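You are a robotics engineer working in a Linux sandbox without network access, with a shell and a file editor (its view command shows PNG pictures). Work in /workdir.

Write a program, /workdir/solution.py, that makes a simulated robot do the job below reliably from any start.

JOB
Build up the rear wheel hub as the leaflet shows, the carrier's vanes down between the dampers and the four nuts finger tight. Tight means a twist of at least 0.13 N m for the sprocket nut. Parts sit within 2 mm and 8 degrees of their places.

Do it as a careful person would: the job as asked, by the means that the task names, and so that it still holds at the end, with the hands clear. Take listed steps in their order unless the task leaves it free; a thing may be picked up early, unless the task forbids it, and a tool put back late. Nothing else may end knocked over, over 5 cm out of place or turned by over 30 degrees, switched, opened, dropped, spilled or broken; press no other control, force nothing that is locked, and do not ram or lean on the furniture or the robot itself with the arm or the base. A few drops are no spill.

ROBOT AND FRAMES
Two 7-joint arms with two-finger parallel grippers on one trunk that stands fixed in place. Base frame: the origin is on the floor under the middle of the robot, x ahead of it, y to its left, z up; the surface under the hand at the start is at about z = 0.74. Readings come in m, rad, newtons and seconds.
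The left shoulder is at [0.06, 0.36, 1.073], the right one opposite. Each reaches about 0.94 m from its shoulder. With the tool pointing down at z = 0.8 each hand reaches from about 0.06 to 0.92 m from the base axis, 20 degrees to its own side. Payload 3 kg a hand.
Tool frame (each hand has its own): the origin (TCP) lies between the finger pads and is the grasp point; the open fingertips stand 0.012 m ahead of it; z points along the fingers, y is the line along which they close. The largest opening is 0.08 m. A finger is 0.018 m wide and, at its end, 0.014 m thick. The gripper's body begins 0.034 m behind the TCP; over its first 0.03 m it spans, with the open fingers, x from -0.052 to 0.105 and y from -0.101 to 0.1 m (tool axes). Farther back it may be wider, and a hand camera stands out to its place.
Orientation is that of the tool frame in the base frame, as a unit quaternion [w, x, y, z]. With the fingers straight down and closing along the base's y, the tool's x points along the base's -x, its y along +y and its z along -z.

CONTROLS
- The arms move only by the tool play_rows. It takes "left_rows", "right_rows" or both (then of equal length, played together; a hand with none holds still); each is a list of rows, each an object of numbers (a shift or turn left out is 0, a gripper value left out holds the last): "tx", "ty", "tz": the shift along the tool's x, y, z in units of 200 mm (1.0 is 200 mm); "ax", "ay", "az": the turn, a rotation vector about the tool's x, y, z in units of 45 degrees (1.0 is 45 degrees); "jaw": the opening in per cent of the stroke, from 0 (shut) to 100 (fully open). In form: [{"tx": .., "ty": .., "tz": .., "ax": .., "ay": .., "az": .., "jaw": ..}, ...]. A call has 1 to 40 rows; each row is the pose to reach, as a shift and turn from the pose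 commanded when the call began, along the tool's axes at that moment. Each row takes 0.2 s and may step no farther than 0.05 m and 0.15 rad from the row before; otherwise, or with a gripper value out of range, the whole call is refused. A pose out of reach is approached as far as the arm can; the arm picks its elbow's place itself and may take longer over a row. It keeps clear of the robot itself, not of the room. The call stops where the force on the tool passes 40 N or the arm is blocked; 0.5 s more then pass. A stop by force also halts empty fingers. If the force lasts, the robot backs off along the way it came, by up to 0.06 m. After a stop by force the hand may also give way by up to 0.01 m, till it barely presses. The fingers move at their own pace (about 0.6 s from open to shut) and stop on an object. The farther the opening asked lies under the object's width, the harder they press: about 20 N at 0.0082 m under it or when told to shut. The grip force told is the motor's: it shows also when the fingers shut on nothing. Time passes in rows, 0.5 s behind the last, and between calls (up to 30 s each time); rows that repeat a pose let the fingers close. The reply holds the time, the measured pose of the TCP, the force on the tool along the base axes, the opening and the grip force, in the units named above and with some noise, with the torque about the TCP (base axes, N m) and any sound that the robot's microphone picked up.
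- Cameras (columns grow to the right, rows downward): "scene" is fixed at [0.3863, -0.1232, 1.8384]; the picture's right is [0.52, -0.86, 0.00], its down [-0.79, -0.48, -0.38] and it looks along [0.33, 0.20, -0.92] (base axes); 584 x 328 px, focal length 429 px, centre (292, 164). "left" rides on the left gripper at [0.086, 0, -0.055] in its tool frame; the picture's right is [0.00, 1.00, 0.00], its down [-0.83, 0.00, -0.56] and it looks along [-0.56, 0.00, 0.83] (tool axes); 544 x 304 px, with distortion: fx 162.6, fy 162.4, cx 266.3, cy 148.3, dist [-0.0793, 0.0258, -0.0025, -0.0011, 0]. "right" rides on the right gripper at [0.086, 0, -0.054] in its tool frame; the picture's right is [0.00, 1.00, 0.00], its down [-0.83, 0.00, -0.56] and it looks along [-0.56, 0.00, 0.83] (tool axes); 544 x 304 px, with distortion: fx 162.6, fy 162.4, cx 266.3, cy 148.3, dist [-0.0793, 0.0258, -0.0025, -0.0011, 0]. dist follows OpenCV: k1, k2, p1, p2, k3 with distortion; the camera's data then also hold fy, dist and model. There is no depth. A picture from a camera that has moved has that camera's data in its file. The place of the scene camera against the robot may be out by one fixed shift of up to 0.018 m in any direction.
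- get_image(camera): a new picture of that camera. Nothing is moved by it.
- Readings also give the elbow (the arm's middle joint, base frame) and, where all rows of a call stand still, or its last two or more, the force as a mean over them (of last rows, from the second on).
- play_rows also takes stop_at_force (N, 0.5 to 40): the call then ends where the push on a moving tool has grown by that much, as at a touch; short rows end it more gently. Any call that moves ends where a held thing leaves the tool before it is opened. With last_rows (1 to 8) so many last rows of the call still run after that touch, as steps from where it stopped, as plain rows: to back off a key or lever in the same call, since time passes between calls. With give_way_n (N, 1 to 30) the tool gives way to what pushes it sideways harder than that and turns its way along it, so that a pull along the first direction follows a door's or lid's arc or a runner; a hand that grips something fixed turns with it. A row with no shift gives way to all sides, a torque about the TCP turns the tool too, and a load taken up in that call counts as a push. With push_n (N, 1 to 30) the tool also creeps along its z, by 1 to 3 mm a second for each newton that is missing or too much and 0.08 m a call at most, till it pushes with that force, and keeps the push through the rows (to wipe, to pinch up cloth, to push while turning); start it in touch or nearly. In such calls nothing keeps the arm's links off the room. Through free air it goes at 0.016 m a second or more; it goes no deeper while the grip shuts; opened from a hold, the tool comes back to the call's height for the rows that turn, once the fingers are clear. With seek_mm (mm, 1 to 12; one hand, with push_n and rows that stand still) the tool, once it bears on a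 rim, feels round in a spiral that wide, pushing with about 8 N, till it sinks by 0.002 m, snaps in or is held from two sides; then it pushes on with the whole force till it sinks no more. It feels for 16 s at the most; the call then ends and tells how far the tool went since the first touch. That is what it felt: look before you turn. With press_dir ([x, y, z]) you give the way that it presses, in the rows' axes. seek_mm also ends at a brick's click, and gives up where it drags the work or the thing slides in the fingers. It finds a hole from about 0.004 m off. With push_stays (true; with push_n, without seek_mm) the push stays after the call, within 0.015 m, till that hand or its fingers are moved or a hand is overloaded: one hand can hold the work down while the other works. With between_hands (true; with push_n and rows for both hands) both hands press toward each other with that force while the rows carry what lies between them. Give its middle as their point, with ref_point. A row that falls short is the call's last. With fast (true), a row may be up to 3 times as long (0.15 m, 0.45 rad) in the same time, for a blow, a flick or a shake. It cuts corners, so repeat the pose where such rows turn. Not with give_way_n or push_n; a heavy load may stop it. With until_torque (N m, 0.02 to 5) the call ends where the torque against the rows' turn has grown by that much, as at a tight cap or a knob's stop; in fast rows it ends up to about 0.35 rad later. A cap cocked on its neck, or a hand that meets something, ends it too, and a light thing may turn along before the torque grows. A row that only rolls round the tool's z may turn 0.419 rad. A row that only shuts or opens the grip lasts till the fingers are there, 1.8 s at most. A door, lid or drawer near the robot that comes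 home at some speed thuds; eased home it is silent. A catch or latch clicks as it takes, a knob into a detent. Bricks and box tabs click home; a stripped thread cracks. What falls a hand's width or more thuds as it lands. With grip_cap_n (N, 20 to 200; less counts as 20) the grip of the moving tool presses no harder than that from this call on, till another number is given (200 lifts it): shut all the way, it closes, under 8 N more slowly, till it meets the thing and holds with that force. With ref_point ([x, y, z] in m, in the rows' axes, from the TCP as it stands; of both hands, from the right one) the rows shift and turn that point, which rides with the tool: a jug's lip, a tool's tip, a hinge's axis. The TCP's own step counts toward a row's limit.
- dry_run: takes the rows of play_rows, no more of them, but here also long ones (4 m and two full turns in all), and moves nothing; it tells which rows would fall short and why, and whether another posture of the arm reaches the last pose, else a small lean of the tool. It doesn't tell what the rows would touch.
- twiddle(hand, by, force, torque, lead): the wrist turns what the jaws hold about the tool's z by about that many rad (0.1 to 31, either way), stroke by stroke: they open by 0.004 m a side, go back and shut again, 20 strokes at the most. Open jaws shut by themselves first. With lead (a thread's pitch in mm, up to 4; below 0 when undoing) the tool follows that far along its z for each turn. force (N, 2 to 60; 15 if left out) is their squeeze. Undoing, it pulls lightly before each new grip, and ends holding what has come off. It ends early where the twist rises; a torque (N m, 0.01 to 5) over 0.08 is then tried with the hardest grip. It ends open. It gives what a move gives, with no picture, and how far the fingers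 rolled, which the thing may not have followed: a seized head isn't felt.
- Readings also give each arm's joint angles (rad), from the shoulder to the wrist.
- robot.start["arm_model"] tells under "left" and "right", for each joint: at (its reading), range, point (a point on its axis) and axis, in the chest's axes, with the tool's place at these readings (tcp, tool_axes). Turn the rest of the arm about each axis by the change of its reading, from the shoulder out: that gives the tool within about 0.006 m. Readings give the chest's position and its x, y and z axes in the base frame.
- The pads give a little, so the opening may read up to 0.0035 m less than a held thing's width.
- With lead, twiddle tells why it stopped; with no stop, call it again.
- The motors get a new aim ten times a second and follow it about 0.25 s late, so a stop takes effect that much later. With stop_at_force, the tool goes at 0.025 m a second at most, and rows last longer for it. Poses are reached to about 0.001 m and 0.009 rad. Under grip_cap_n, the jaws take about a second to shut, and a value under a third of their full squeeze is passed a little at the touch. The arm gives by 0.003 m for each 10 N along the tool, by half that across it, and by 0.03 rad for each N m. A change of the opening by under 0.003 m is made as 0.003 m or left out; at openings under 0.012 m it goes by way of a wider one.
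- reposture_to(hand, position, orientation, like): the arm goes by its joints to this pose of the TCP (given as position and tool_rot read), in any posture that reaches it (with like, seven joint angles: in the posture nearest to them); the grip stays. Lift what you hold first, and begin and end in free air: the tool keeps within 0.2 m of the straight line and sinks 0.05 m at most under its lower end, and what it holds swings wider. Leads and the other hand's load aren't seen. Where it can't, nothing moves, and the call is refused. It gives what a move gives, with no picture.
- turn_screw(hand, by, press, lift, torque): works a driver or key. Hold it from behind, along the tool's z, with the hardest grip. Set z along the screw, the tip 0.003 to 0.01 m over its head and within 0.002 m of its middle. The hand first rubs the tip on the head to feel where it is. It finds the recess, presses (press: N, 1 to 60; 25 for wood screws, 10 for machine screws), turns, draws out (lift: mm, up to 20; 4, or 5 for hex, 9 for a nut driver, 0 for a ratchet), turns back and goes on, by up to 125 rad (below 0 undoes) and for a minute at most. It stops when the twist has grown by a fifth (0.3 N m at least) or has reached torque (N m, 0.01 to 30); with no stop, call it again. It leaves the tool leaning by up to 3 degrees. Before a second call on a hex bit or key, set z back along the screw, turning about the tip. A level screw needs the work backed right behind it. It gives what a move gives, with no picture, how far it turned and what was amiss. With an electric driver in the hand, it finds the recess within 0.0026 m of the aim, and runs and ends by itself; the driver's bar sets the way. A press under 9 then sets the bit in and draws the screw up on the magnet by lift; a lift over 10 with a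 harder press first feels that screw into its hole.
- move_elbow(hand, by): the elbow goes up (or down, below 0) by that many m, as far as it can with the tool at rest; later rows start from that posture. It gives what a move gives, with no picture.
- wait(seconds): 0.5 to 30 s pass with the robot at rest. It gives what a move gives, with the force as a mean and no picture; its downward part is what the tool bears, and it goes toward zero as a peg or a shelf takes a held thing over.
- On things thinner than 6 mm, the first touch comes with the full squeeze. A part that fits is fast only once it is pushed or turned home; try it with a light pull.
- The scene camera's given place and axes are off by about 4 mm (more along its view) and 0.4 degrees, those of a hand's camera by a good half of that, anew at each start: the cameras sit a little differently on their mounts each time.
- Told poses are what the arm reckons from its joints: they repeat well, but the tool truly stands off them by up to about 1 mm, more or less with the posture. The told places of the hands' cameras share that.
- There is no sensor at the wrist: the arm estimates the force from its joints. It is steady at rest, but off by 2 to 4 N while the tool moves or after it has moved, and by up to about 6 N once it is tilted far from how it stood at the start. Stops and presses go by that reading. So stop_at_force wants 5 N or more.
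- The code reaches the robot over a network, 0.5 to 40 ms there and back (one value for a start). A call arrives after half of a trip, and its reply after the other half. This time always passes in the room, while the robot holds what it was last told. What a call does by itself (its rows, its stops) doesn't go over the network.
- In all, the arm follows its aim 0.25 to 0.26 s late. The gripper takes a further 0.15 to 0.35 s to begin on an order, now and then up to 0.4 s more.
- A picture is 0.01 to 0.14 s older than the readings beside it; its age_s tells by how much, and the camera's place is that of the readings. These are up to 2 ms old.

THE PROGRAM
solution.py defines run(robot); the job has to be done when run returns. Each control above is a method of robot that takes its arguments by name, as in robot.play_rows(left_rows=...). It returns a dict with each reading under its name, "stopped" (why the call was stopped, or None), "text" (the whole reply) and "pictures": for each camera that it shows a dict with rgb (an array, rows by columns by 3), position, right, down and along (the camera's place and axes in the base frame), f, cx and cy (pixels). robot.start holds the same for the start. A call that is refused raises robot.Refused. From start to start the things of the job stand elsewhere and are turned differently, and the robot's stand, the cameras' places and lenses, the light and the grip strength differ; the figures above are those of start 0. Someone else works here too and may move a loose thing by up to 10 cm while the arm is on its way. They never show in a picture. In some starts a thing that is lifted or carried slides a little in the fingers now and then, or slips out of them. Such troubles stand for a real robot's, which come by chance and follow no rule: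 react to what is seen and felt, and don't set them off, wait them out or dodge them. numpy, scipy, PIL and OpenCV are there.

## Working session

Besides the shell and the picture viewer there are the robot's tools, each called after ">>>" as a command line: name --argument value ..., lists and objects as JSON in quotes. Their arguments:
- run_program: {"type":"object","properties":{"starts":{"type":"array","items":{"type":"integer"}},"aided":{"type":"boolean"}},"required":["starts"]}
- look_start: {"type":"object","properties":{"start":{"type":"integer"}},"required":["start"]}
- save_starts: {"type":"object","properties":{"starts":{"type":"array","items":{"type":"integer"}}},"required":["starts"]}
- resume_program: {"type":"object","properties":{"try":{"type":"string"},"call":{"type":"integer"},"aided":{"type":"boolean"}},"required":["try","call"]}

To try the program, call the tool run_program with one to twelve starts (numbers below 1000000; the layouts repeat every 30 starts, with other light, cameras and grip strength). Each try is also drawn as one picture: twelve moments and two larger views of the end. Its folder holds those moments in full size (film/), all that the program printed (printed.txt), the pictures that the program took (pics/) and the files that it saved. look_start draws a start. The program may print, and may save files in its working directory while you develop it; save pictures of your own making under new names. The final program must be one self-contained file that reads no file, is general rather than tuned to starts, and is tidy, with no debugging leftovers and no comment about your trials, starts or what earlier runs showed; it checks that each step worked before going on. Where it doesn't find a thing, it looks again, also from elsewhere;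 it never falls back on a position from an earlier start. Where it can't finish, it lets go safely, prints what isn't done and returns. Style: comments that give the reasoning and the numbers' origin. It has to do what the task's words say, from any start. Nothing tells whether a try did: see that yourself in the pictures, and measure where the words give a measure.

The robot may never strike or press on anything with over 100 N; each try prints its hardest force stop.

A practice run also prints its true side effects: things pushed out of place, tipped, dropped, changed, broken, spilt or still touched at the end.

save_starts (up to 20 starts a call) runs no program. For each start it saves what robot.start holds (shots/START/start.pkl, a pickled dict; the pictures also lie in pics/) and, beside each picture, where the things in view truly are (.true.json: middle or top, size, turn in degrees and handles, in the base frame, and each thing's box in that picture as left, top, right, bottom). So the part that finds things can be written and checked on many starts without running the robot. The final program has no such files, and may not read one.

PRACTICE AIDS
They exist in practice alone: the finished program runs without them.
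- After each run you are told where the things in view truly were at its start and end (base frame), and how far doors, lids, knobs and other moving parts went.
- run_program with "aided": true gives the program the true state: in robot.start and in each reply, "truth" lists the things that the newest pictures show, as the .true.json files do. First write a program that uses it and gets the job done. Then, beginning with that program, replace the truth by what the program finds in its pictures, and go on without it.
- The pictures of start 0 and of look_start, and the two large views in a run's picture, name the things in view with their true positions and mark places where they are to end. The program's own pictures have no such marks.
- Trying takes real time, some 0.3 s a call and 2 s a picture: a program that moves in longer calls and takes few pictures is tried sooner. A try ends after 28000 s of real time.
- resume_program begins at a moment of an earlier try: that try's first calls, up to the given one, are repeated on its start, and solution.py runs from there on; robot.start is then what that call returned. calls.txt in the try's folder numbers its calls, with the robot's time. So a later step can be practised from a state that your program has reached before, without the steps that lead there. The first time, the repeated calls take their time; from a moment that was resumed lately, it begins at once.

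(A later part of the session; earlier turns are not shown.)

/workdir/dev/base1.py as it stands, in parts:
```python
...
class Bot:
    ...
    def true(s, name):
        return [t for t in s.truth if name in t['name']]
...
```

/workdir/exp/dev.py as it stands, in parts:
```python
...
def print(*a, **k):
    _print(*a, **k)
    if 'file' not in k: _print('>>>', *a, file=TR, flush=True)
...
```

```bash
cd /workdir; sed -n '471,615p' runs/024_start0/trace.txt | cut -c1-170
```

```text
== fit carrier [ 0.  0. 16.] call 276 real 311 loose hub0 bea0 dam0 car1 spr1 was6 nut5 col0
  l c277 t431.9 n2 [605.2  43.3 900.1] y-135.3 err [-0.3 -0.2 -1.5] F [ 1.4 -0.1 -1.4] op 0.0/16   
  l c278 t436.5 n20 [600.8 479.5 950.2] y-0.3 err [ 0.8 -0.5  0.2] F [-0.6  0.2 -0.8] op 79.9/0   
  r c279 t440.4 n17 [644.8  60.9 902. ] y46.1 err [-0.6  0.1 -0.2] F [ 1.  -1.4  1. ] op 79.9/0   
 look 57 check_hub call 280
   fit#323 hub see_hub [57] [646.59  61.38 807.4 ] yaw 1.57 lean [0.42 0.13] q 0.86
  r c281 t443.1 n9 [ 704.6 -123.8  828.4] y44.0 err [-0.2  0.3 -0.3] F [ 1.1 -0.1 -1.5] op 79.9/0   
 look 58 take call 282
   fit#324 carrier examine [58] [ 676.18 -152.04  767.49] yaw 89.53 lean [ 0.18 -0.33] q 0.75
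  r c283 t445.1 n4 [ 676.1 -152.   807.7] y44.7 err [-0.1  0.   0.2] F [-1.2 -0.3  0. ] op 58.1/0   
 look 59 take call 284
   fit#325 carrier examine [58, 59] [ 676.22 -151.99  767.78] yaw 89.51 lean [ 0.13 -0.32] q 0.75
  r c285 t447.0 n4 [ 676.5 -152.2  782.9] y44.7 err [ 0.3 -0.2  0.1] F [-1.6 -0.2  0.2] op 58.1/0 {'stop_at_force': 7}  
   lower -> 0.12
  r c286 t448.8 n1 [ 676.4 -152.1  783. ] y44.7 err [ 0.1 -0.   0.2] F [-0.7  0.2 -0.2] op 38.6/20   
  r c287 t450.0 n3 [ 676.5 -152.1  807.8] y44.7 err [ 0.2 -0.  -0. ] F [-1.5 -1.4 -6.7] op 38.6/20   
  r c288 t451.1 n3 [ 676.9 -152.2  927. ] y44.7 err [ 0.6 -0.1 -0.2] F [-2.7 -0.7 -6.7] op 38.6/20   
  r c289 t453.4 n9 [646.9  61.4 927. ] y46.4 err [ 0.3 -0.  -0.2] F [-1.6 -0.8 -3.1] op 38.6/20   
 look 60 sight call 290
   fit#326 carrier see_load [60] [0.02 0.1  0.5 ] yaw 44.94 lean [-0.05 -0.1 ] q 0.71
   fit#327 hub see_hub [60] [646.54  61.52 807.33] yaw 5.34 lean [0.25 0.31] q 0.75
  r c291 t455.1 n3 [647.5  61.1 910. ] y50.3 err [ 0.9 -0.4  0.1] F [-0.1  0.5 -2.6] op 38.6/20   
  r c292 t455.8 n1 [646.2  62.2 910.6] y50.7 err [0.1 0.4 0.7] F [ 0.3 -1.2 -4.4] op 38.6/20   
  r c293 t456.5 n1 [646.4  61.  909.1] y50.7 err [-0.2 -0.1 -0.1] F [-1.6  0.4 -4.8] op 38.6/20   
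  r c294 t457.2 n1 [646.6  61.3 909.9] y50.1 err [-0.2 -0.3 -0.1] F [-2.2 -0.4 -5.8] op 38.6/20   
  r c295 t459.2 n7 [646.8  61.3 898.9] y50.6 err [ 0.2 -0.2 -0. ] F [-2.   0.2 -3.9] op 38.6/20 {'stop_at_force': 7}  
   lower -> -0.02
  r c296 t461.9 n13 [647.   61.5 854.7] y50.6 err [ 0.4 -0.  15.8] F [-1.9  0.  -1.7] op 38.6/20 {'stop_at_force': 7} stopped in row 11 (right hand): the force on the too
  r c297 t462.9 n5 [647.   61.5 854.5] y50.6 err [ 0.4 -0.  15.6] F [-1.6  0.3 -0.4] op 38.6/20 {'stop_at_force': 7} stopped in row 3 (right hand): the force on the tool 
   lower -> 15.58
  r c298 t465.1 n8 [646.8  61.4 914.9] y50.6 err [-0.2 -0.1 -0. ] F [ 0.2  0.5 -5.7] op 38.6/20   
  r c299 t466.0 n2 [646.9  61.5 914.4] y50.1 err [ 0.3 -0.  -0.5] F [-0.7  0.  -5.6] op 38.6/20   
 look 61 sight call 300
   fit#328 carrier see_load [61] [-0.13  0.04  0.08] yaw 44.64 lean [ 0.1  -0.02] q 0.73
   fit#329 hub see_hub [61] [646.27  61.46 807.32] yaw 4.13 lean [0.16 0.29] q 0.68
  r c301 t467.4 n2 [646.9  61.6 909.9] y49.6 err [0.5 0.1 0.1] F [-0.7 -1.5 -4.6] op 38.6/20   
  r c302 t468.1 n1 [645.6  62.  909.6] y49.1 err [-0.5  0.6 -0.2] F [ 0.7 -2.3 -5.2] op 38.6/20   
  r c303 t468.9 n1 [646.8  61.7 909.9] y49.5 err [-0.1  0.8 -0.2] F [ 0.3 -2.3 -4.9] op 38.6/20   
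  r c304 t469.6 n1 [646.2  61.  909.8] y49.5 err [-0.3  0.4 -0.2] F [-0.5 -1.7 -4.9] op 38.6/20   
  r c305 t471.5 n7 [646.4  61.5 898.7] y49.5 err [-0.   0.  -0.1] F [-0.8 -0.5 -2.6] op 38.6/20 {'stop_at_force': 7}  
   lower -> -0.14
  r c306 t474.4 n13 [646.7  61.8 853.9] y49.5 err [ 0.3  0.3 15.1] F [-1.5 -0.2 -0.7] op 38.6/20 {'stop_at_force': 7} stopped in row 11 (right hand): the force on the too
  r c307 t475.4 n5 [646.6  61.8 853.8] y49.5 err [ 0.2  0.3 15. ] F [-1.5 -0.4 -1. ] op 38.6/20 {'stop_at_force': 7} stopped in row 3 (right hand): the force on the tool 
   lower -> 14.96
  r c308 t477.5 n8 [646.9  62.1 914.5] y49.5 err [ 0.3  0.3 -0.3] F [-0.3 -0.7 -6. ] op 38.6/20   
  r c309 t478.4 n2 [646.2  60.7 914.9] y49.5 err [-0.2 -0.8  0.1] F [-0.9 -0.5 -5.3] op 38.6/20   
 look 62 sight call 310
   fit#330 carrier see_load [62] [-0.13 -0.09  0.06] yaw 44.51 lean [0.62 0.03] q 0.73
   fit#331 hub see_hub [62] [645.96  60.32 807.29] yaw 4.41 lean [0.11 0.28] q 0.69
  r c311 t479.9 n2 [646.   60.7 909.8] y49.7 err [-0.1  0.3  0. ] F [-1.4 -0.7 -4.6] op 38.6/20   
  r c312 t481.8 n7 [646.5  60.4 898.3] y49.7 err [ 0.4  0.  -0.5] F [-1.7 -1.3 -2.7] op 38.6/20 {'stop_at_force': 7}  
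   lower -> -0.48
  r c313 t484.7 n13 [646.8  61.  852.3] y49.2 err [ 0.7  0.6 13.5] F [ 0.1 -0.5 -4.4] op 38.6/20 {'stop_at_force': 7} stopped in row 12 (right hand): the force on the too
  r c314 t485.7 n4 [646.4  61.  852.4] y49.5 err [ 0.3  0.6 13.6] F [ 1.3 -0.1 -3.9] op 38.6/20 {'stop_at_force': 7} stopped in row 3 (right hand): the force on the tool 
   lower -> 13.62
  r c315 t487.8 n8 [645.8  60.5 914.9] y50.7 err [-0.6 -0.5  0.1] F [ 0.9  0.6 -5.5] op 38.6/20   
>>> Trying again to fit a carrier: the carrier does not go in
  r c316 t488.6 n1 [646.7  60.7 927.4] y50.7 err [0.9 0.2 0.2] F [-1.6 -2.3 -5.7] op 38.6/20   
  r c317 t491.5 n12 [ 675.1 -152.9  797.5] y44.6 err [-1.2 -1.   0.1] F [-1.3 -1.8 -5.1] op 38.6/20   
  r c318 t493.0 n5 [ 676.3 -151.4  783.2] y45.1 err [-0.   0.5  0.8] F [-0.9 -0.2 -1.8] op 38.6/19 {'stop_at_force': 7}  
   lower -> 0.84
  r c319 t493.9 n1 [ 676.5 -151.5  783.5] y45.2 err [0.2 0.2 0.7] F [-1.2 -0.8  0.6] op 48.6/0   
  r c320 t495.3 n4 [ 676.5 -151.7  903. ] y45.0 err [ 0.2 -0.   0.8] F [-0.5  0.   1.4] op 48.6/0   
== fit carrier [ 0.  0. 16.] call 320 real 361 loose hub0 bea0 dam0 car1 spr1 was6 nut5 col0
  r c321 t497.6 n9 [645.8  60.9 901.7] y49.3 err [-0.2  0.6 -0.5] F [-1.4  0.4 -1.5] op 79.7/0   
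 look 63 check_hub call 322
   fit#332 hub see_hub [63] [646.2   61.64 807.17] yaw 1.43 lean [0.31 0.29] q 0.80
  r c323 t500.3 n9 [ 704.7 -124.7  828.4] y44.6 err [-0.  -0.8  0.6] F [-0.7 -1.7  0.9] op 79.7/0   
 look 64 take call 324
   fit#333 carrier examine [64] [ 676.33 -151.11  767.62] yaw 89.77 lean [ 0.14 -0.46] q 0.74
  r c325 t502.2 n4 [ 676.1 -150.9  808. ] y44.7 err [-0.2  0.2  0.4] F [-0.3  0.   0.6] op 57.5/0   
 look 65 take call 326
   fit#334 carrier examine [64, 65] [ 676.42 -151.2   767.85] yaw 89.81 lean [ 0.2  -0.48] q 0.76
  r c327 t504.2 n4 [ 677.1 -151.   783.1] y44.7 err [0.7 0.2 0.3] F [ 0.8 -1.3  0.2] op 57.5/0 {'stop_at_force': 7}  
   lower -> 0.25
  r c328 t505.3 n1 [ 677.  -151.   783.1] y44.7 err [0.4 0.1 0.2] F [ 0.5 -1.2  0.1] op 38.6/20   
  r c329 t506.4 n3 [ 677.1 -151.   808.3] y44.7 err [0.5 0.1 0.4] F [ 1.2 -0.5 -6.3] op 38.6/20   
  r c330 t507.7 n3 [ 676.2 -151.1  927.4] y44.7 err [-0.4  0.   0.2] F [-1.  -2.6 -5. ] op 38.6/20   
  r c331 t510.0 n9 [645.9  62.1 927.1] y46.5 err [-0.7  0.1 -0.1] F [-1.  -0.9 -4.8] op 38.6/20   
 look 66 sight call 332
   fit#335 carrier see_load [66] [0.08 0.13 0.23] yaw 45.16 lean [-0.4   0.06] q 0.70
   fit#336 hub see_hub [66] [646.36  61.42 807.29] yaw 1.22 lean [0.16 0.37] q 0.84
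  r c333 t511.7 n3 [646.3  61.6 910.4] y46.0 err [-0.5 -0.2  0.2] F [-1.4 -1.3 -2. ] op 38.6/20   
  r c334 t512.4 n1 [647.4  62.4 909.5] y46.3 err [ 0.3  0.5 -0.6] F [-2.5 -2.6 -2. ] op 38.6/20   
  r c335 t513.2 n1 [646.9  60.4 910.4] y45.8 err [ 0.3 -0.8 -0.4] F [-2.1  0.1 -2.5] op 38.6/20   
  r c336 t513.9 n1 [647.1  62.6 910.2] y46.3 err [ 0.6  0.  -0.5] F [-2.3 -0.1 -2.8] op 38.6/20   
  r c337 t515.8 n7 [647.2  62.3 898.9] y46.3 err [ 0.4  0.5 -0.3] F [-0.4 -1.7 -2. ] op 38.6/20 {'stop_at_force': 7}  
   lower -> -0.32
  r c338 t519.0 n13 [647.2  61.5 839.3] y46.3 err [ 0.4 -0.3  0.1] F [-0.3 -0.6 -1.4] op 38.6/20 {'stop_at_force': 7}  
   lower -> 0.08
  r c339 t519.9 n1 [647.3  61.5 839.6] y46.3 err [ 0.3 -0.2  0.4] F [-0.4 -0.6  1.9] op 49.7/0   
  r c340 t521.2 n3 [646.7  61.4 867.1] y46.0 err [ 0.3 -0.   0.3] F [-0.7 -1.6  0.3] op 49.7/0   
  r c341 t522.9 n4 [646.8  61.4 867.2] y46.0 err [ 0.4 -0.   0.4] F [-0.7 -1.8  0.1] op 19.7/0   
  r c342 t524.2 n4 [646.4  61.4 856.2] y46.0 err [ 0.  -0.  -0.1] F [-0.2 -0.7  0.9] op 19.7/0 {'stop_at_force': 7}  
   lower -> -0.10
  r c343 t526.1 n7 [646.5  61.4 856. ] y45.9 err [ 0.1 -0.  -0.3] F [-3.5 -3.1  9.7] op 19.4/0 {'push_n': 10}  
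   feel -> 1.20
== fit sprocket [ 0.  0. 22.] call 343 real 385 loose hub0 bea0 dam0 car0 spr1 was6 nut5 col0
  r c344 t527.1 n2 [646.2  61.2 900.2] y46.0 err [-0.3 -0.2 -2. ] F [-1.1  1.1  0.1] op 19.7/0   
  r c345 t528.9 n4 [646.   61.6 900.3] y46.4 err [-0.4  0.2 -1.9] F [-1.3 -0.7  0. ] op 79.9/0   
 look 67 check_hub call 346
   fit#337 carrier see_hub [67] [646.55  61.4  823.84] yaw 91.54 lean [-0.05 -0.3 ] q 0.70
  r c347 t532.7 n15 [ 834.6 -256.   817.9] y45.0 err [ 0.6 -0.2  0.4] F [-1.   0.2  1.3] op 79.9/0   
 look 68 take call 348
   fit#338 sprocket examine [68] [ 805.13 -283.71  768.91] yaw -0.36 lean [ 0.06 -0.  ] q 0.98
  r c349 t534.8 n4 [ 805.1 -283.7  797.3] y44.5 err [-0.   0.   0.4] F [-1.4 -0.3 -1. ] op 79.9/0   
 look 69 take call 350
   fit#339 sprocket examine [68, 69] [ 804.99 -284.11  769.36] yaw -0.45 lean [-0.07 -0.12] q 0.94
  r c351 t536.6 n4 [ 804.9 -283.9  773.1] y44.6 err [-0.1  0.2  0.7] F [-2.1 -1.6  0.3] op 79.9/0 {'stop_at_force': 7}  
   lower -> 0.74
  r c352 t538.3 n1 [ 804.8 -284.2  773. ] y44.6 err [-0.2 -0.2  0.4] F [-2.5 -1.9  0.6] op 59.7/20   
  r c353 t539.4 n3 [ 804.8 -283.7  797.8] y44.6 err [-0.2  0.3  0.2] F [ 0.1 -1.2 -3.4] op 59.7/20   
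  r c354 t540.7 n4 [ 804.9 -283.9  926.9] y44.5 err [-0.1  0.1 -0.3] F [-0.2 -1.4 -3.8] op 59.7/20   
  r c355 t543.9 n13 [646.6  61.8 927.9] y46.7 err [0.2 0.5 0.7] F [-0.2 -2.2 -1. ] op 59.7/20   
 look 70 sight call 356
   fit#340 sprocket see_load [70] [-0.41  0.1   0.44] yaw -44.82 lean [-0.2  -0.08] q 0.85
   fit#341 carrier see_hub [70] [648.66  62.72 823.7 ] yaw 93.16 lean [ 0.28 -0.07] q 0.35
  r c357 t546.5 n9 [627.2  61.5 927.2] y0.1 err [0.6 0.  0. ] F [-1.6 -0.6 -3. ] op 59.7/20   
 look 71 look_from call 358
   fit#344 carrier find [71] [802.88  70.08 823.39] yaw 86.60 lean [ 0.   -0.01] q 0.65
  r c359 t549.6 n10 [743.   65.9 927.1] y-32.5 err [-59.9  -3.9   0.7] F [ 0.8 -0.4  0.1] op 59.7/20   
 look 72 sight call 360
   fit#345 sprocket see_load [72] [-0.02  0.06  0.16] yaw -45.06 lean [-0.68 -0.08] q 0.85
   fit#346 carrier see_hub [72] [800.46  74.91 823.72] yaw -4.43 lean [0.01 0.02] q 0.17
  r c361 t552.0 n8 [731.4  39.3 927.1] y-0.1 err [ 0.1 -0.1 -0.1] F [ 0.8 -3.  -2.4] op 59.7/20   
 look 73 look_from call 362
   fit#348 carrier find [73] [912.85  33.21 823.96] yaw 54.78 lean [-0.07 -0.02] q 0.67
  r c363 t554.3 n20 [759.   37.3 926.7] y29.5 err [-123.4    3.    -0.5] F [-1.3 -0.5 -1.3] op 59.7/20   
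  r c364 t556.2 n7 [739.   14.8 926.9] y61.1 err [-173.6  -18.5    0. ] F [ 0.7 -1.2 -1.7] op 59.7/20   
 look 74 sight call 365
   fit#349 sprocket see_load [74] [ 0.1  -0.08 -0.24] yaw -44.98 lean [-0.03  0.1 ] q 0.84
   fit#350 carrier see_hub [74] [909.23  30.91 823.71] yaw -123.62 lean [0.06 0.04] q 0.29
  r c366 t559.3 n11 [746.5   9.5 926.1] y0.1 err [ 0.5  0.  -1.1] F [ 0.2 -1.  -1.5] op 59.7/20   
 look 75 look_from call 367
   fit#353 carrier find [75] [920.14   8.54 823.95] yaw 52.10 lean [-0.   -0.01] q 0.64
>>> Trying again to fit a sprocket: the hub is not seen clearly
  r c368 t564.2 n14 [ 805.7 -284.5  788.8] y44.2 err [ 0.5 -0.4  1.2] F [-1.3 -1.5 -1. ] op 59.7/20   
  r c369 t565.8 n5 [ 805.  -283.9  773.4] y44.7 err [-0.2  0.2  0.8] F [-1.7 -0.1  0.1] op 59.7/20 {'stop_at_force': 7}  
   lower -> 0.76
  r c370 t566.9 n1 [ 804.9 -283.9  773.4] y44.7 err [-0.2  0.1  0.4] F [-1.2  0.4  0.7] op 69.9/0   
  r c371 t568.4 n5 [ 803.8 -284.   902.3] y44.7 err [-1.3 -0.   0.1] F [-1.7 -1.   0.2] op 69.9/0   
== fit sprocket [ 0.  0. 22.] call 371 real 422 loose hub0 bea0 dam0 car0 spr1 was6 nut5 col0
>>> Trying again to fit a sprocket: the sprocket is out of reach
  r c372 t569.4 n1 [ 803.9 -284.   902.2] y44.7 err [ 0.1  0.  -0. ] F [-1.8 -1.   0. ] op 79.9/0   
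  r c373 t570.3 n2 [ 803.9 -284.   902.3] y44.7 err [0.1 0.  0.1] F [-1.7 -1.1  0. ] op 79.9/0   
```

```bash
cd /workdir; sed -n '1,57p' runs/024_start6/trace.txt | cut -c1-150; echo; sed -n '1,90p;202,240p' runs/024_start20/trace.txt | cut -c1-190 | grep -v 'calibrate\|genexpr'
```

```text
  l c1 t2.4 n9 [600.  480.3 950.2] y-0.0 err [0.  0.3 0.2] F [ 0.2 -0.3 -0.3] op 80.0/0   
  r c2 t5.3 n12 [7.396e+02 5.000e-01 9.019e+02] y0.1 err [-0.4  0.5 -0.1] F [ 0.8  1.  -1. ] op 80.0/0   
 look 0 look_from call 3
   fit#0 hub find [0] [828.63 -36.83 810.35] yaw 6.31 lean [0.03 0.2 ] q 0.81
  r c4 t8.9 n8 [754.9 -68.6 902.2] y-37.4 err [ 0.  -0.8  0.2] F [-1.3  0.7 -1.5] op 80.0/0   
 look 1 calibrate call 5
  r c6 t11.7 n11 [754.6 -67.6 901.7] y22.8 err [-0.3  0.2 -0.3] F [-0.4  1.3 -0.3] op 80.0/0   
 look 2 calibrate call 7
  r c8 t14.4 n11 [754.5 -67.8 902.1] y82.8 err [-0.4  0.   0.1] F [-0.6 -0.1 -0.8] op 80.0/0   
 look 3 calibrate call 9
   fit#1 hub <genexpr> [2] [829.43 -37.63 810.18] yaw 6.43 lean [-0.07  0.34] q 0.75
   fit#2 hub <genexpr> [3] [832.3  -37.86 810.69] yaw 6.42 lean [-0.07  0.09] q 0.75
   fit#3 hub calibrate [1] [828.15 -35.12 810.07] yaw 6.58 lean [ 0.26 -0.2 ] q 0.79
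   fit#4 hub calibrate [2] [829.43 -37.63 810.18] yaw 6.43 lean [-0.07  0.34] q 0.75
   fit#5 hub calibrate [3] [832.3  -37.86 810.69] yaw 6.42 lean [-0.07  0.09] q 0.75
  r c10 t19.5 n14 [785.5 -40.6 835.4] y6.5 err [ 0.2 -0.2  0.1] F [ 0.6  1.2 -2.2] op 14.3/0   
  r c11 t21.4 n7 [785.6 -40.5 810.1] y6.7 err [ 0.3 -0.1 -0.2] F [0.7 0.2 0.1] op 14.3/0 {'stop_at_force': 7}  
   lower -> -0.21
  r c12 t22.5 n1 [785.6 -40.3 810.2] y6.4 err [ 0.2  0.1 -0. ] F [ 0.7  1.2 -0.8] op 7.1/42   
  r c13 t31.1 n40 [593.1 -44.6 814.4] y6.0 err [ 7.7 -2.5  4.2] F [18.7 -3.7  6.9] op 7.1/42   
  r c14 t31.8 n1 [592.9 -44.6 814.4] y6.1 err [ 7.5 -2.5  4.2] F [17.9 -1.3  3.3] op 7.1/42   
  r c15 t32.7 n2 [592.9 -44.6 814.4] y6.1 err [ 2.6 -2.5  4.2] F [ 5.  -3.2  5.4] op 7.1/42   
  r c16 t34.3 n1 [594.3 -44.5 815.3] y6.1 err [ 4.  -2.4  5.1] F [ 3.6  1.5 -0.7] op 13.9/0   
  r c17 t35.4 n3 [591.2 -41.4 896.8] y6.6 err [-3.1  3.1 -5.2] F [-0.5 -0.1 -2.1] op 13.9/0   
  r c18 t37.1 n6 [617.5 -33.7 897.1] y0.5 err [-2.5  3.1 -4.9] F [-1.2 -1.1 -1.4] op 79.7/0   
 look 4 look_from call 19
   fit#6 hub find [4] [641.79 -39.26 810.9 ] yaw 5.87 lean [0.22 0.04] q 0.79
  r c20 t42.4 n15 [ 598.9 -480.5  949.3] y0.1 err [-1.1 -0.5 -0.7] F [ 0.1  1.5 -1.5] op 79.7/0   
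  l c21 t46.3 n17 [641.6 -39.1 901.2] y55.5 err [-0.2  0.2 -0.8] F [ 0.7  0.  -0.6] op 80.0/0   
 look 5 calibrate call 22
  l c23 t49.9 n15 [641.9 -39.1 902. ] y-34.4 err [0.1 0.2 0. ] F [-0.4 -0.8  0.7] op 80.0/0   
 look 6 calibrate call 24
  l c25 t53.5 n15 [641.3 -39.7 902.4] y-124.4 err [-0.5 -0.4  0.4] F [-0.3 -0.4  0.2] op 80.0/0   
 look 7 calibrate call 26
  l c27 t57.0 n15 [642.  -39.6 901.6] y145.6 err [ 0.2 -0.3 -0.4] F [ 0.5 -0.2 -0.1] op 80.0/0   
 look 8 calibrate call 28
   fit#7 hub <genexpr> [7] [645.73 -31.2  809.76] yaw 3.44 lean [1.68 0.98] q 0.48
>>> Trying again to gauge the hub: the hub is not where it was
  l c29 t58.2 n1 [642.  -39.6 901.7] y145.6 err [0.  0.  0.1] F [ 0.4 -0.1  0. ] op 80.0/0   
  l c30 t59.1 n2 [642.2 -39.5 902.9] y145.6 err [0.2 0.1 0.9] F [ 0.9 -0.6  0. ] op 80.0/0   
  l c31 t63.9 n20 [611.1 345.5 939.3] y-55.5 err [0.2 0.2 1.5] F [-0.4 -0.7  0.2] op 80.0/0   
  l c32 t66.5 n10 [600.4 480.2 952.1] y-0.2 err [0.4 0.2 2.1] F [-0.4 -0.6 -0.8] op 80.0/0   
  r c33 t70.0 n15 [622.6 -38.9 902. ] y-0.2 err [0.8 0.4 0. ] F [-0.5  1.1 -0.8] op 79.7/0   
 look 9 look_from call 34
   fit#8 hub find [9] [641.93 -39.33 810.54] yaw 6.71 lean [ 0.01 -0.01] q 0.72
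  r c35 t75.3 n15 [ 601.2 -479.9  949.4] y-0.2 err [ 1.2  0.1 -0.6] F [-1.   1.5 -1.4] op 79.7/0   
  l c36 t79.2 n17 [643.2 -39.3 902.4] y55.5 err [1.3 0.  0.4] F [0.8 0.5 0.3] op 80.0/0   
 look 10 calibrate call 37
  l c38 t82.8 n15 [641.9 -39.4 902. ] y-34.3 err [-0.  -0.1  0. ] F [0.  0.7 0.8] op 80.0/0   
 look 11 calibrate call 39
  l c40 t86.4 n15 [642.2 -39.5 902.2] y-124.5 err [ 0.3 -0.2  0.2] F [-0.3  0.4  1. ] op 80.0/0   
 look 12 calibrate call 41
  l c42 t90.0 n15 [641.7 -39.3 902.4] y145.6 err [-0.2  0.   0.4] F [ 0.4 -1.3  0.7] op 80.0/0   
 look 13 calibrate call 43
   fit#9 hub <genexpr> [12] [646.   -31.32 809.45] yaw 3.85 lean [1.99 0.75] q 0.47
>>> Trying again to gauge the hub: the hub is not where it was
  l c44 t91.2 n1 [641.7 -39.3 902.4] y145.6 err [0.  0.  0.2] F [ 0.4 -1.4  0.7] op 80.0/0   

  l c1 t2.6 n10 [599.3 480.3 949.8] y-0.0 err [-0.7  0.3 -0.2] F [ 0.5 -1.   1.1] op 79.9/0   
  r c2 t5.5 n12 [ 7.397e+02 -2.000e-01  9.017e+02] y-0.1 err [-0.3 -0.2 -0.3] F [0.2 0.4 0.1] op 79.9/0   
 look 0 look_from call 3
   fit#1 hub find [0] [ 836.1  -101.75  812.1 ] yaw 86.41 lean [-0.16  0.04] q 0.88
  r c4 t10.4 n9 [ 760.6 -127.1  902.4] y-41.6 err [ 0.4 -0.1  0.4] F [ 0.4 -0.1 -1.2] op 79.9/0   
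  r c6 t13.2 n11 [ 760.3 -126.9  901.9] y18.5 err [ 0.1  0.1 -0.1] F [ 1.7 -0.8 -1. ] op 79.9/0   
  r c8 t15.9 n11 [ 760.4 -127.1  902.1] y78.3 err [ 0.2 -0.1  0.1] F [ 0.5 -0.7  0.5] op 79.9/0   
  r c10 t21.1 n15 [ 792.8 -100.2  837.1] y-3.8 err [ 0.1 -0.2  0. ] F [-0.3 -0.1 -1.1] op 14.4/0   
  r c11 t23.1 n7 [792.5 -99.6 812.9] y-3.8 err [-0.2  0.4  0.8] F [ 0.8 -0.7 -1.2] op 14.4/0 {'stop_at_force': 7}  
   lower -> 0.82
  r c12 t24.1 n1 [ 792.6 -100.2  811.8] y-4.0 err [-0.1 -0.3 -0.5] F [-2.2 -2.6 -0.8] op 7.2/24   
  r c13 t31.2 n40 [644.1 -98.6 821.9] y-3.9 err [49.2 -0.1  9.6] F [-1.  -0.4 -0.1] op 0.0/18  stopped in row 33 (right hand): the held thing left the tool; the commanded pose is now the mea
>>> Trying again to bring the hub within reach: stopped in row 33 (right hand): the held thing left the tool; the commanded pose is now the measured one
  r c14 t32.3 n1 [644.1 -98.1 821.7] y-3.9 err [-0.   0.5 -0.1] F [0.6 0.9 1.6] op 9.7/0   
  r c15 t33.7 n4 [644.2 -98.9 901.5] y-4.0 err [ 0.1 -0.3 -0.5] F [ 0.4 -1.3  0.3] op 10.1/0   
  r c16 t35.6 n7 [ 789.4 -103.   901.2] y0.1 err [-0.6  0.2 -0.8] F [ 1.6 -2.1 -0.7] op 79.6/0   
 look 4 look_from call 17
   fit#7 hub find [4] [ 703.92 -102.8   811.41] yaw 39.90 lean [0.02 0.03] q 0.73
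  r c18 t39.2 n8 [ 629.4 -132.3  902. ] y-38.3 err [-0.2  0.2  0. ] F [-0.1 -1.1 -0.4] op 79.6/0   
  r c20 t42.0 n11 [ 630.3 -132.6  902.3] y21.7 err [ 0.7 -0.1  0.3] F [0.  0.2 0. ] op 79.6/0   
  r c22 t44.8 n11 [ 629.6 -132.6  901.8] y81.7 err [-0.  -0.1 -0.2] F [ 0.2 -0.8 -0.4] op 79.6/0   
  r c24 t49.1 n10 [ 669.9 -133.7  836.9] y42.4 err [ 0.3 -0.1  0. ] F [ 0.8 -1.3 -1.2] op 13.7/0   
  r c25 t51.0 n7 [ 669.6 -133.8  812.5] y42.4 err [-0.  -0.2  0.6] F [-1.5 -1.2  0.1] op 13.7/0 {'stop_at_force': 7}  
   lower -> 0.64
  r c26 t52.1 n1 [ 669.6 -133.9  812.7] y42.4 err [-0.  -0.3  0.6] F [-0.7 -0.2  0.6] op 0.0/19   
>>> Trying again to bring the hub within reach: the fingers missed the rib
  r c27 t53.3 n1 [ 669.3 -133.1  811.6] y42.4 err [-0.4  0.7 -0.8] F [-1.  -1.5 -0.3] op 10.1/0   
  r c28 t54.6 n4 [ 669.8 -133.5  901.8] y42.1 err [ 0.1  0.3 -0.2] F [ 0.5 -0.3  0.6] op 10.1/0   
  r c29 t56.9 n9 [ 683.6 -102.8  902.1] y0.3 err [-0.1 -0.1  0.1] F [ 1.8 -1.3  0.8] op 79.9/0   
 look 8 look_from call 30
   fit#13 hub find [8] [ 703.81 -102.7   812.34] yaw 85.53 lean [ 0.15 -0.02] q 0.81
  r c31 t60.8 n8 [ 629.4 -131.9  901.6] y-38.3 err [-0.1  0.5 -0.4] F [ 0.4 -1.5 -0.6] op 79.9/0   
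  r c33 t63.5 n11 [ 629.8 -132.1  901.9] y21.9 err [ 0.3  0.3 -0.1] F [ 0.  -0.6  0.3] op 79.9/0   
  r c35 t66.3 n11 [ 630.  -132.   902.7] y81.8 err [0.5 0.4 0.7] F [-0.3 -1.4 -0.3] op 79.9/0   
  r c37 t69.8 n7 [ 699.7 -148.5  836.7] y85.6 err [-0.2 -0.1 -0.7] F [ 0.6 -1.2 -1.4] op 14.0/0   
  r c38 t71.5 n6 [ 700.3 -148.6  812.5] y85.6 err [ 0.4 -0.2  0.1] F [-1.8 -1.7  0.8] op 14.0/0 {'stop_at_force': 7}  
   lower -> 0.10
  r c39 t72.7 n1 [ 699.9 -148.6  812.5] y85.7 err [-0.1 -0.2  0.1] F [-2.  -1.4  0. ] op 7.2/24   
  r c40 t75.7 n16 [ 653.1 -150.7  821.5] y85.3 err [25.5 -2.   9.1] F [ 0.4 -0.6  0.3] op 0.0/19  stopped in row 13 (right hand): the held thing left the tool; the commanded pose is now the 
>>> Trying again to bring the hub within reach: stopped in row 13 (right hand): the held thing left the tool; the commanded pose is now the measured one
  r c41 t76.6 n1 [ 653.  -150.7  822.3] y85.3 err [-0.1 -0.1  1. ] F [ 1.8 -0.5  1.7] op 10.1/0   
  r c42 t77.9 n4 [ 653.6 -151.1  901.9] y85.3 err [ 0.5 -0.5 -0.1] F [ 0.1 -0.2 -0.9] op 10.1/0   
  r c43 t81.2 n14 [ 683.4 -101.9  902. ] y0.2 err [0.  0.6 0. ] F [ 0.1 -1.4 -0.2] op 79.9/0   
 look 12 look_from call 44
   fit#19 hub find [12] [ 674.66 -105.76  809.48] yaw 77.01 lean [-0.43 -0.71] q 0.53
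  r c45 t85.0 n8 [ 600.8 -136.2  902.6] y-37.4 err [0.1 0.1 0.6] F [ 0.5  0.2 -1.4] op 79.9/0   
  r c47 t87.8 n11 [ 601.1 -136.3  902. ] y22.4 err [0.4 0.  0. ] F [ 0.5  0.3 -0.4] op 79.9/0   
  r c49 t90.6 n11 [ 601.1 -135.8  902.1] y82.1 err [0.4 0.5 0.1] F [-0.4 -0.5 -3.1] op 79.9/0   
  r c51 t94.3 n7 [ 662.1 -151.8  837. ] y75.7 err [-0.2 -0.4 -0.2] F [-1.2 -0.6  0.2] op 14.0/0   
  r c52 t96.0 n6 [ 662.2 -151.6  812.4] y75.7 err [-0.1 -0.2  0.2] F [ 0.4 -1.4 -1.3] op 14.0/0 {'stop_at_force': 7}  
   lower -> 0.19
  r c53 t97.1 n1 [ 662.3 -151.6  812.3] y75.7 err [-0.  -0.1  0. ] F [ 0.2 -1.5 -0.7] op 7.2/24   
  r c54 t99.6 n10 [ 626.6 -154.   813.4] y74.1 err [ 7.  -3.8  1.1] F [15.4 -2.2 -1.7] op 9.4/24   
  r c55 t100.6 n2 [ 626.6 -154.1  813.4] y74.3 err [ 2.1 -3.8  1.1] F [ 3.8 -3.8 -0.9] op 9.4/24   
  r c56 t102.1 n1 [ 627.3 -153.2  813.9] y74.3 err [ 2.8 -2.9  1.6] F [ 2.6  2.2 -1.1] op 13.7/0   
  r c57 t103.2 n3 [ 623.9 -150.8  900.7] y75.8 err [-3.4  2.4 -1.3] F [ 0.6 -0.7 -1.4] op 14.0/0   
  r c58 t106.4 n13 [ 616.5 -103.1  900. ] y1.5 err [-3.5  2.7 -2. ] F [0.3 0.  0. ] op 79.9/0   
 look 16 look_from call 59
== fit bearing [0. 0. 7.] call 97 real 159 loose hub0 bea1 dam8 car1 spr1 was4 nut6 col1
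  r c98 t219.3 n11 [ 670.7 -543.5  806.2] y-15.1 err [-0.2 -0.4  0.7] F [ 0.1  0.1 -0.9] op 79.9/0   ['stops so far: 1, the hardest at 40 N']
 look 29 take call 99
   fit#280 bearing examine [29] [ 631.69 -532.72  757.85] yaw -0.01 lean [-0.03 -0.01] q 1.00
  r c100 t220.7 n4 [ 632.  -533.   785.7] y-15.1 err [ 0.3 -0.3 -0.1] F [-0.3 -0.7  0.7] op 56.2/0   ['stops so far: 1, the hardest at 40 N']
 look 30 take call 101
   fit#281 bearing examine [29, 30] [ 631.59 -532.8   758.14] yaw -0.03 lean [0.1 0. ] q 1.00
  r c102 t222.5 n4 [ 631.4 -532.9  766.2] y-15.3 err [-0.2 -0.1  5.1] F [ 0.1 -0.8  0.8] op 56.2/0 {'stop_at_force': 7} stopped in row 4 (right hand): the force on the tool changed by as muc
  r c103 t223.5 n2 [ 631.2 -533.1  766.2] y-15.3 err [-0.4 -0.3  5.1] F [-0.1  0.6 -0.6] op 56.2/0 {'stop_at_force': 7} stopped in row 2 (right hand): the force on the tool changed by as muc
   lower -> 5.06
>>> Trying again to fit a bearing: the fingers met something by the bearing
  r c104 t224.6 n1 [ 631.2 -533.1  766.1] y-15.3 err [ 0.   0.  -0.1] F [ 0.2  0.5 -1.1] op 65.9/0   ['stops so far: 1, the hardest at 40 N']
  r c105 t226.1 n5 [ 631.3 -533.4  902.5] y-15.3 err [ 0.1 -0.3  0. ] F [-0.6  0.4 -0.6] op 65.9/0   ['stops so far: 1, the hardest at 40 N']
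== fit bearing [0. 0. 7.] call 105 real 167 loose hub0 bea1 dam8 car1 spr1 was4 nut6 col1
  r c106 t229.2 n11 [ 651.4 -567.   805.7] y-59.9 err [-0.2  0.5 -0.4] F [ 0.9 -0.3  0.9] op 79.9/0   ['stops so far: 1, the hardest at 40 N']
 look 31 take call 107
   fit#282 bearing examine [31] [ 631.84 -532.61  757.92] yaw -0.04 lean [-0.01  0.02] q 0.99
  r c108 t230.6 n4 [ 632.1 -532.5  786.1] y-59.9 err [0.3 0.1 0.2] F [ 0.2  0.1 -0.3] op 56.2/0   ['stops so far: 1, the hardest at 40 N']
 look 32 take call 109
   fit#283 bearing examine [31, 32] [ 631.76 -532.49  758.45] yaw -0.06 lean [ 0.06 -0.08] q 1.00
  r c110 t232.5 n4 [ 632.2 -532.7  766.3] y-59.9 err [ 0.4 -0.2  4.9] F [ 0.3 -0.4 -0.9] op 56.2/0 {'stop_at_force': 7} stopped in row 4 (right hand): the force on the tool changed by as muc
  r c111 t233.4 n2 [ 632.3 -532.6  766.3] y-60.0 err [ 0.5 -0.1  4.9] F [-0.6  0.6  0.4] op 56.2/0 {'stop_at_force': 7} stopped in row 2 (right hand): the force on the tool changed by as muc
   lower -> 4.85
>>> Trying again to fit a bearing: the fingers met something by the bearing
  r c112 t234.4 n1 [ 632.3 -532.6  766.3] y-59.9 err [0.  0.  0.1] F [-0.6  1.   0.4] op 65.9/0   ['stops so far: 1, the hardest at 40 N']
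  r c113 t235.9 n5 [ 631.9 -532.6  902.4] y-59.9 err [-0.4  0.  -0.1] F [ 2.2 -1.9 -0.9] op 65.9/0   ['stops so far: 1, the hardest at 40 N']
== fit bearing [0. 0. 7.] call 113 real 174 loose hub0 bea1 dam8 car1 spr1 was4 nut6 col1
  r c114 t240.1 n17 [ 666.6 -512.3  806.4] y30.0 err [ 0.2  0.2 -0. ] F [-0.2  0.1  0.8] op 79.9/0   ['stops so far: 1, the hardest at 40 N']
 look 33 take call 115
   fit#284 bearing examine [33] [ 631.75 -533.19  757.89] yaw -0.06 lean [-0.01  0.01] q 1.00
  r c116 t241.5 n4 [ 631.7 -533.3  785.5] y30.0 err [-0.  -0.1 -0.4] F [ 0.6 -0.6 -0.4] op 56.2/0   ['stops so far: 1, the hardest at 40 N']
 look 34 take call 117
   fit#285 bearing examine [33, 34] [ 631.81 -533.14  757.68] yaw -0.06 lean [-0.06 -0.02] q 1.00
  r c118 t243.4 n4 [ 632.1 -533.4  766.7] y30.1 err [ 0.3 -0.3  6. ] F [ 0.4 -2.   0.4] op 55.8/0 {'stop_at_force': 7} stopped in row 4 (right hand): the force on the tool changed by as much
  r c119 t244.4 n2 [ 632.1 -533.7  766.7] y30.0 err [ 0.3 -0.6  6. ] F [-1.2  0.4  1.2] op 55.8/0 {'stop_at_force': 7} stopped in row 2 (right hand): the force on the tool changed by as much
   lower -> 6.02
>>> Trying again to fit a bearing: the fingers met something by the bearing
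  r c120 t245.5 n1 [ 632.1 -533.7  766.8] y30.0 err [ 0.  -0.   0.5] F [-1.4  0.5  0. ] op 65.9/0   ['stops so far: 1, the hardest at 40 N']
  r c121 t247.1 n5 [ 631.8 -534.   902.4] y30.0 err [-0.3 -0.3 -0.1] F [ 0.8  0.2 -0.1] op 65.9/0   ['stops so far: 1, the hardest at 40 N']
```

```bash
cd /workdir; ls exp; cat exp/none.py; head -20 runs/024_start20/calls.txt | cut -c1-150; grep -c . runs/024_start20/printed.txt; grep -n '40 N' runs/024_start20/trace.txt | head -3 | cut -c1-250; sed -n '91,140p' runs/024_start20/trace.txt | grep -v 'fit#\|look' | cut -c1-200
```

```text
dev.py
e1.py
e10.py
e11.py
e2.py
e3.py
e4.py
e5.py
e6.py
e7.py
e8.py
e9.py
none.py

1 2.6 s play_rows
2 5.5 s play_rows
3 5.5 s get_image
4 10.4 s play_rows
5 10.4 s get_image
6 13.2 s play_rows
7 13.2 s get_image
8 15.9 s play_rows
9 15.9 s get_image
10 21.1 s play_rows
11 23.1 s play_rows
12 24.1 s play_rows
13 31.2 s play_rows
14 32.3 s play_rows
15 33.7 s play_rows
16 35.6 s play_rows
17 35.7 s get_image
18 39.2 s play_rows
19 39.2 s get_image
20 42.0 s play_rows
9
174:  r c92 t191.9 n7 [ 587.2 -135.1  819.5] y23.2 err [ 0.4 -0.2 -6.2] F [-0.4 -1.   1.3] op 10.1/0 {'push_n': 10} stopped in row 3 (right hand): the force on the tool passed its limit at 40 N (the readings are from after the ['stops so far: 1, the 
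176:  r c93 t193.0 n3 [ 586.2 -135.   902.8] y23.2 err [-1.   0.1  0.3] F [ 0.6 -0.5 -1.7] op 0.0/0   ['stops so far: 1, the hardest at 40 N']
177:  r c94 t195.5 n10 [ 690.3 -381.8  903.2] y-0.0 err [ 0.3 -0.   0.7] F [ 0.2 -0.3 -0.3] op 79.9/0   ['stops so far: 1, the hardest at 40 N']
  r c60 t112.0 n13 [ 601.3 -479.9  949.6] y0.5 err [ 1.3  0.1 -0.4] F [ 1.2 -0.3 -1.1] op 79.9/0   
  l c61 t116.1 n18 [ 646.3 -111.6  902.1] y51.1 err [-0.   0.4  0.1] F [ 0.8 -0.3  1.1] op 79.9/0   
  l c63 t119.7 n15 [ 646.4 -112.   902.8] y-38.6 err [0.1 0.  0.8] F [ 0.3 -0.1  1.1] op 79.9/0   
  l c65 t123.3 n15 [ 646.7 -112.2  901.4] y-128.9 err [ 0.4 -0.2 -0.6] F [ 2.7 -0.3  1.1] op 79.9/0   
  l c67 t126.8 n15 [ 646.1 -112.2  902.2] y141.1 err [-0.2 -0.2  0.2] F [0.7 0.1 0.8] op 79.9/0   
  l c69 t134.0 n21 [600.8 -74.3 902.2] y-54.3 err [0.7 0.8 0.2] F [ 0.9 -0.8  1.1] op 0.0/19   
  l c70 t135.6 n5 [596.  -71.7 881.1] y-38.9 err [ 0.3 -0.1  0.1] F [ 0.4 -0.2  2. ] op 0.0/19   
  l c71 t137.1 n5 [596.2 -71.7 825.9] y-39.0 err [ 0.5 -0.1 -0.1] F [0.4 1.1 1.1] op 0.0/19   
  l c72 t138.2 n3 [596.2 -71.6 819.6] y-39.0 err [0.5 0.  0.1] F [ 1.8 -0.4  2.4] op 0.0/19 {'stop_at_force': 7}  
   lower -> 0.13
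  l c73 t140.1 n7 [596.3 -71.7 819.2] y-38.9 err [ 0.4 -0.1 -0.3] F [ 2.1  0.2 10.5] op 0.0/19 {'push_n': 10}  
   feel -> 1.23
  l c74 t141.2 n3 [596.3 -71.4 900.8] y-38.9 err [-0.   0.3 -1.4] F [ 1.4 -0.2  1.1] op 0.0/19   
  l c75 t143.8 n10 [689.1 178.4 902.5] y0.2 err [-0.9  0.2  0.3] F [ 0.5 -0.4  1.1] op 79.9/0   
  l c77 t154.9 n6 [790.1 178.  901.6] y0.1 err [ 0.1 -0.2 -0.6] F [1.4 0.5 2. ] op 79.9/0   
```

View /workdir/runs/024_start20/film.png

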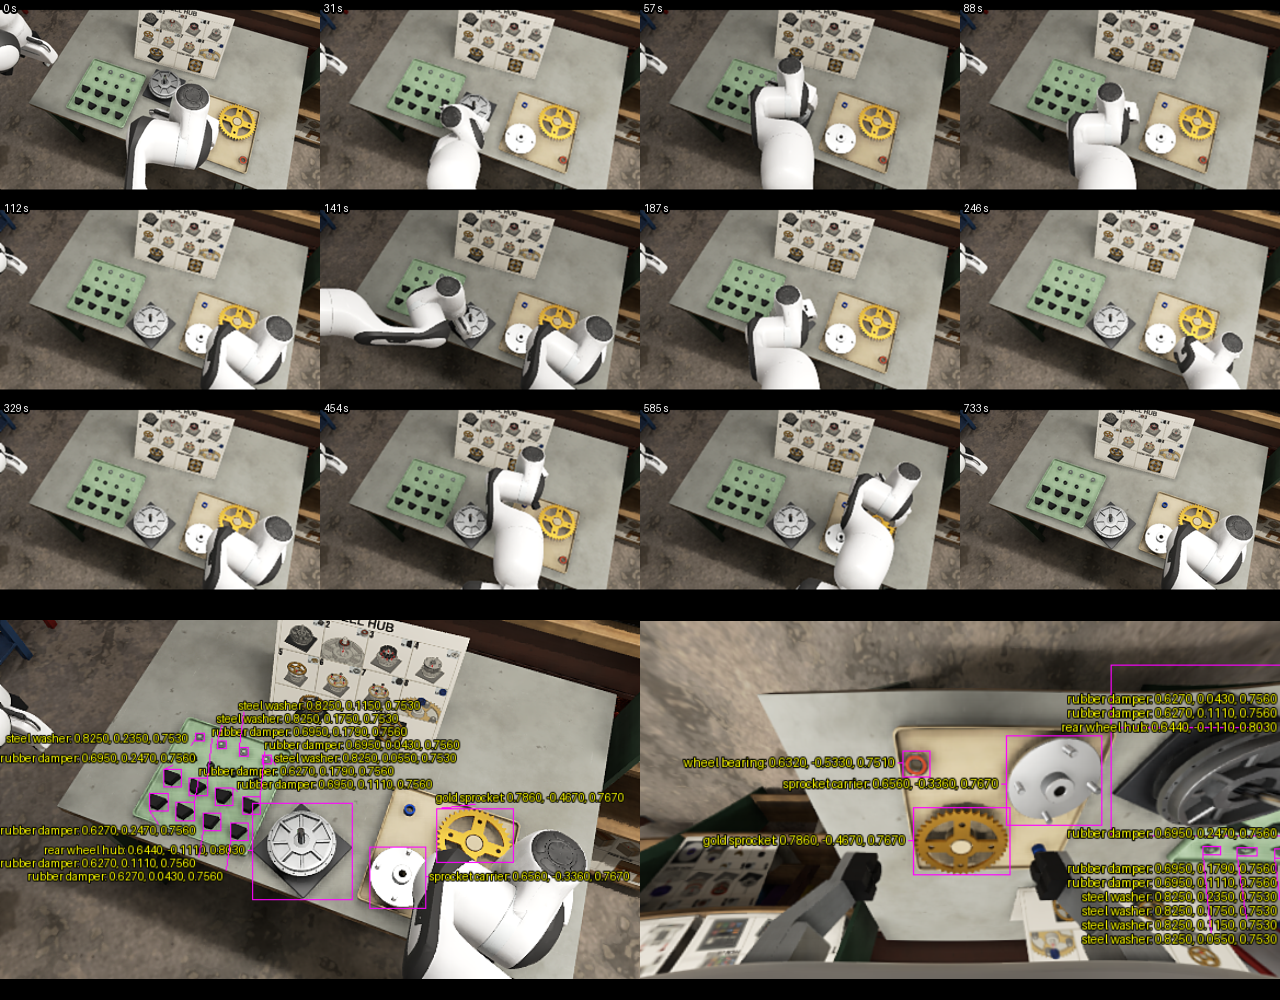

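```bash
cd /workdir; sed -n '152,177p' runs/024_start20/trace.txt | cut -c1-230; python - <<'E'
import json,glob
for s in (0,5,6,20):
    f=glob.glob(f'/workdir/shots/{s}/pics/*scene*.true.json') or glob.glob(f'/workdir/shots/{s}/*scene*.true.json')
    print(f)
E
ls shots | head -40 | tr '\n' ' '; ls runs | tail -50 | tr '\n' ' '
```

```text
   fit#130 nut find [22] [763.03 175.2  755.24] yaw 0.54 lean [-0.    0.01] q 1.00
   fit#133 nut find [22] [823.4   62.08 755.88] yaw 9.12 lean [-0.   -0.01] q 0.83
  l c79 t166.3 n12 [600.7 480.6 950.4] y-0.1 err [0.7 0.6 0.4] F [ 0.6 -0.1  1. ] op 79.9/0   
  r c80 t169.4 n13 [ 645.  -110.7  901.3] y-67.2 err [ 1.  -0.2 -0.7] F [-1.  -1.1  1. ] op 79.9/0   
 look 23 calibrate call 81
  r c82 t173.0 n15 [ 644.1 -110.6  901.6] y23.2 err [ 0.1 -0.1 -0.4] F [ 0.5 -1.9 -0.4] op 79.9/0   
 look 24 calibrate call 83
  r c84 t176.5 n15 [ 643.7 -110.3  901.9] y113.3 err [-0.3  0.2 -0.1] F [ 1.5 -0.9 -1.9] op 79.9/0   
 look 25 calibrate call 85
  r c86 t180.1 n15 [ 644.1 -110.8  901.8] y-156.9 err [ 0.1 -0.3 -0.2] F [ 0.1  0.  -0.8] op 79.9/0   
 look 26 calibrate call 87
   fit#140 hub <genexpr> [25] [ 643.72 -110.5   812.64] yaw 67.64 lean [-0.03 -0.1 ] q 0.85
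   fit#141 hub <genexpr> [26] [ 643.84 -110.64  812.56] yaw 67.72 lean [-0.17 -0.17] q 0.85
   fit#142 hub calibrate [23] [ 644.2  -110.55  812.37] yaw 67.84 lean [-0.05 -0.43] q 0.78
   fit#143 hub calibrate [24] [ 643.89 -110.13  812.51] yaw 67.48 lean [-0.01  0.04] q 0.81
   fit#144 hub calibrate [25] [ 643.72 -110.5   812.64] yaw 67.64 lean [-0.03 -0.1 ] q 0.85
   fit#145 hub calibrate [26] [ 643.84 -110.64  812.56] yaw 67.72 lean [-0.17 -0.17] q 0.85
  r c88 t186.6 n21 [ 591.3 -132.4  901.4] y38.6 err [-0.6  0.3 -0.6] F [ 0.7 -1.9 -0.5] op 0.0/18   
  r c89 t188.2 n5 [ 586.5 -134.9  887.3] y23.2 err [-0.4 -0.1  0.1] F [-0.3 -0.8 -1.4] op 0.0/18   
  r c90 t189.7 n5 [ 586.7 -134.5  832.5] y23.2 err [-0.2  0.3  0.3] F [-0.8  0.1 -1.6] op 0.0/19   
  r c91 t190.8 n3 [ 586.7 -135.3  825.6] y23.2 err [-0.2 -0.5 -0.1] F [ 1.6 -0.2 -1.3] op 0.0/18 {'stop_at_force': 7}  
   lower -> -0.13
  r c92 t191.9 n7 [ 587.2 -135.1  819.5] y23.2 err [ 0.4 -0.2 -6.2] F [-0.4 -1.   1.3] op 10.1/0 {'push_n': 10} stopped in row 3 (right hand): the force on the tool passed its limit at 40 N (the readings are from after the ['stops
   feel -> -4.73
  r c93 t193.0 n3 [ 586.2 -135.   902.8] y23.2 err [-1.   0.1  0.3] F [ 0.6 -0.5 -1.7] op 0.0/0   ['stops so far: 1, the hardest at 40 N']
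  r c94 t195.5 n10 [ 690.3 -381.8  903.2] y-0.0 err [ 0.3 -0.   0.7] F [ 0.2 -0.3 -0.3] op 79.9/0   ['stops so far: 1, the hardest at 40 N']
['/workdir/shots/0/pics/000_scene.true.json']
['/workdir/shots/5/pics/000_scene.true.json']
['/workdir/shots/6/pics/000_scene.true.json']
['/workdir/shots/20/pics/000_scene.true.json']
0 1 10 11 12 13 14 15 16 17 18 19 2 20 21 22 23 24 25 26 27 28 29 3 4 5 6 7 8 9 002_start1 004_start0 005_start0 006_start0 007_start0 008_start0 009_start0 010_start0 011_start0 012_start0 013_start0 014_start0 015_start0 016_start0 017_start0 018_start0 019_start0 020_start0 021_start0 022_start0 022_start11 022_start13 022_start2 022_start20 022_start22 022_start25 022_start27 022_start3 022_start5 022_start6 022_start8 023_start0 023_start20 023_start5 023_start6 024_start0 024_start20 024_start5 024_start6 
```

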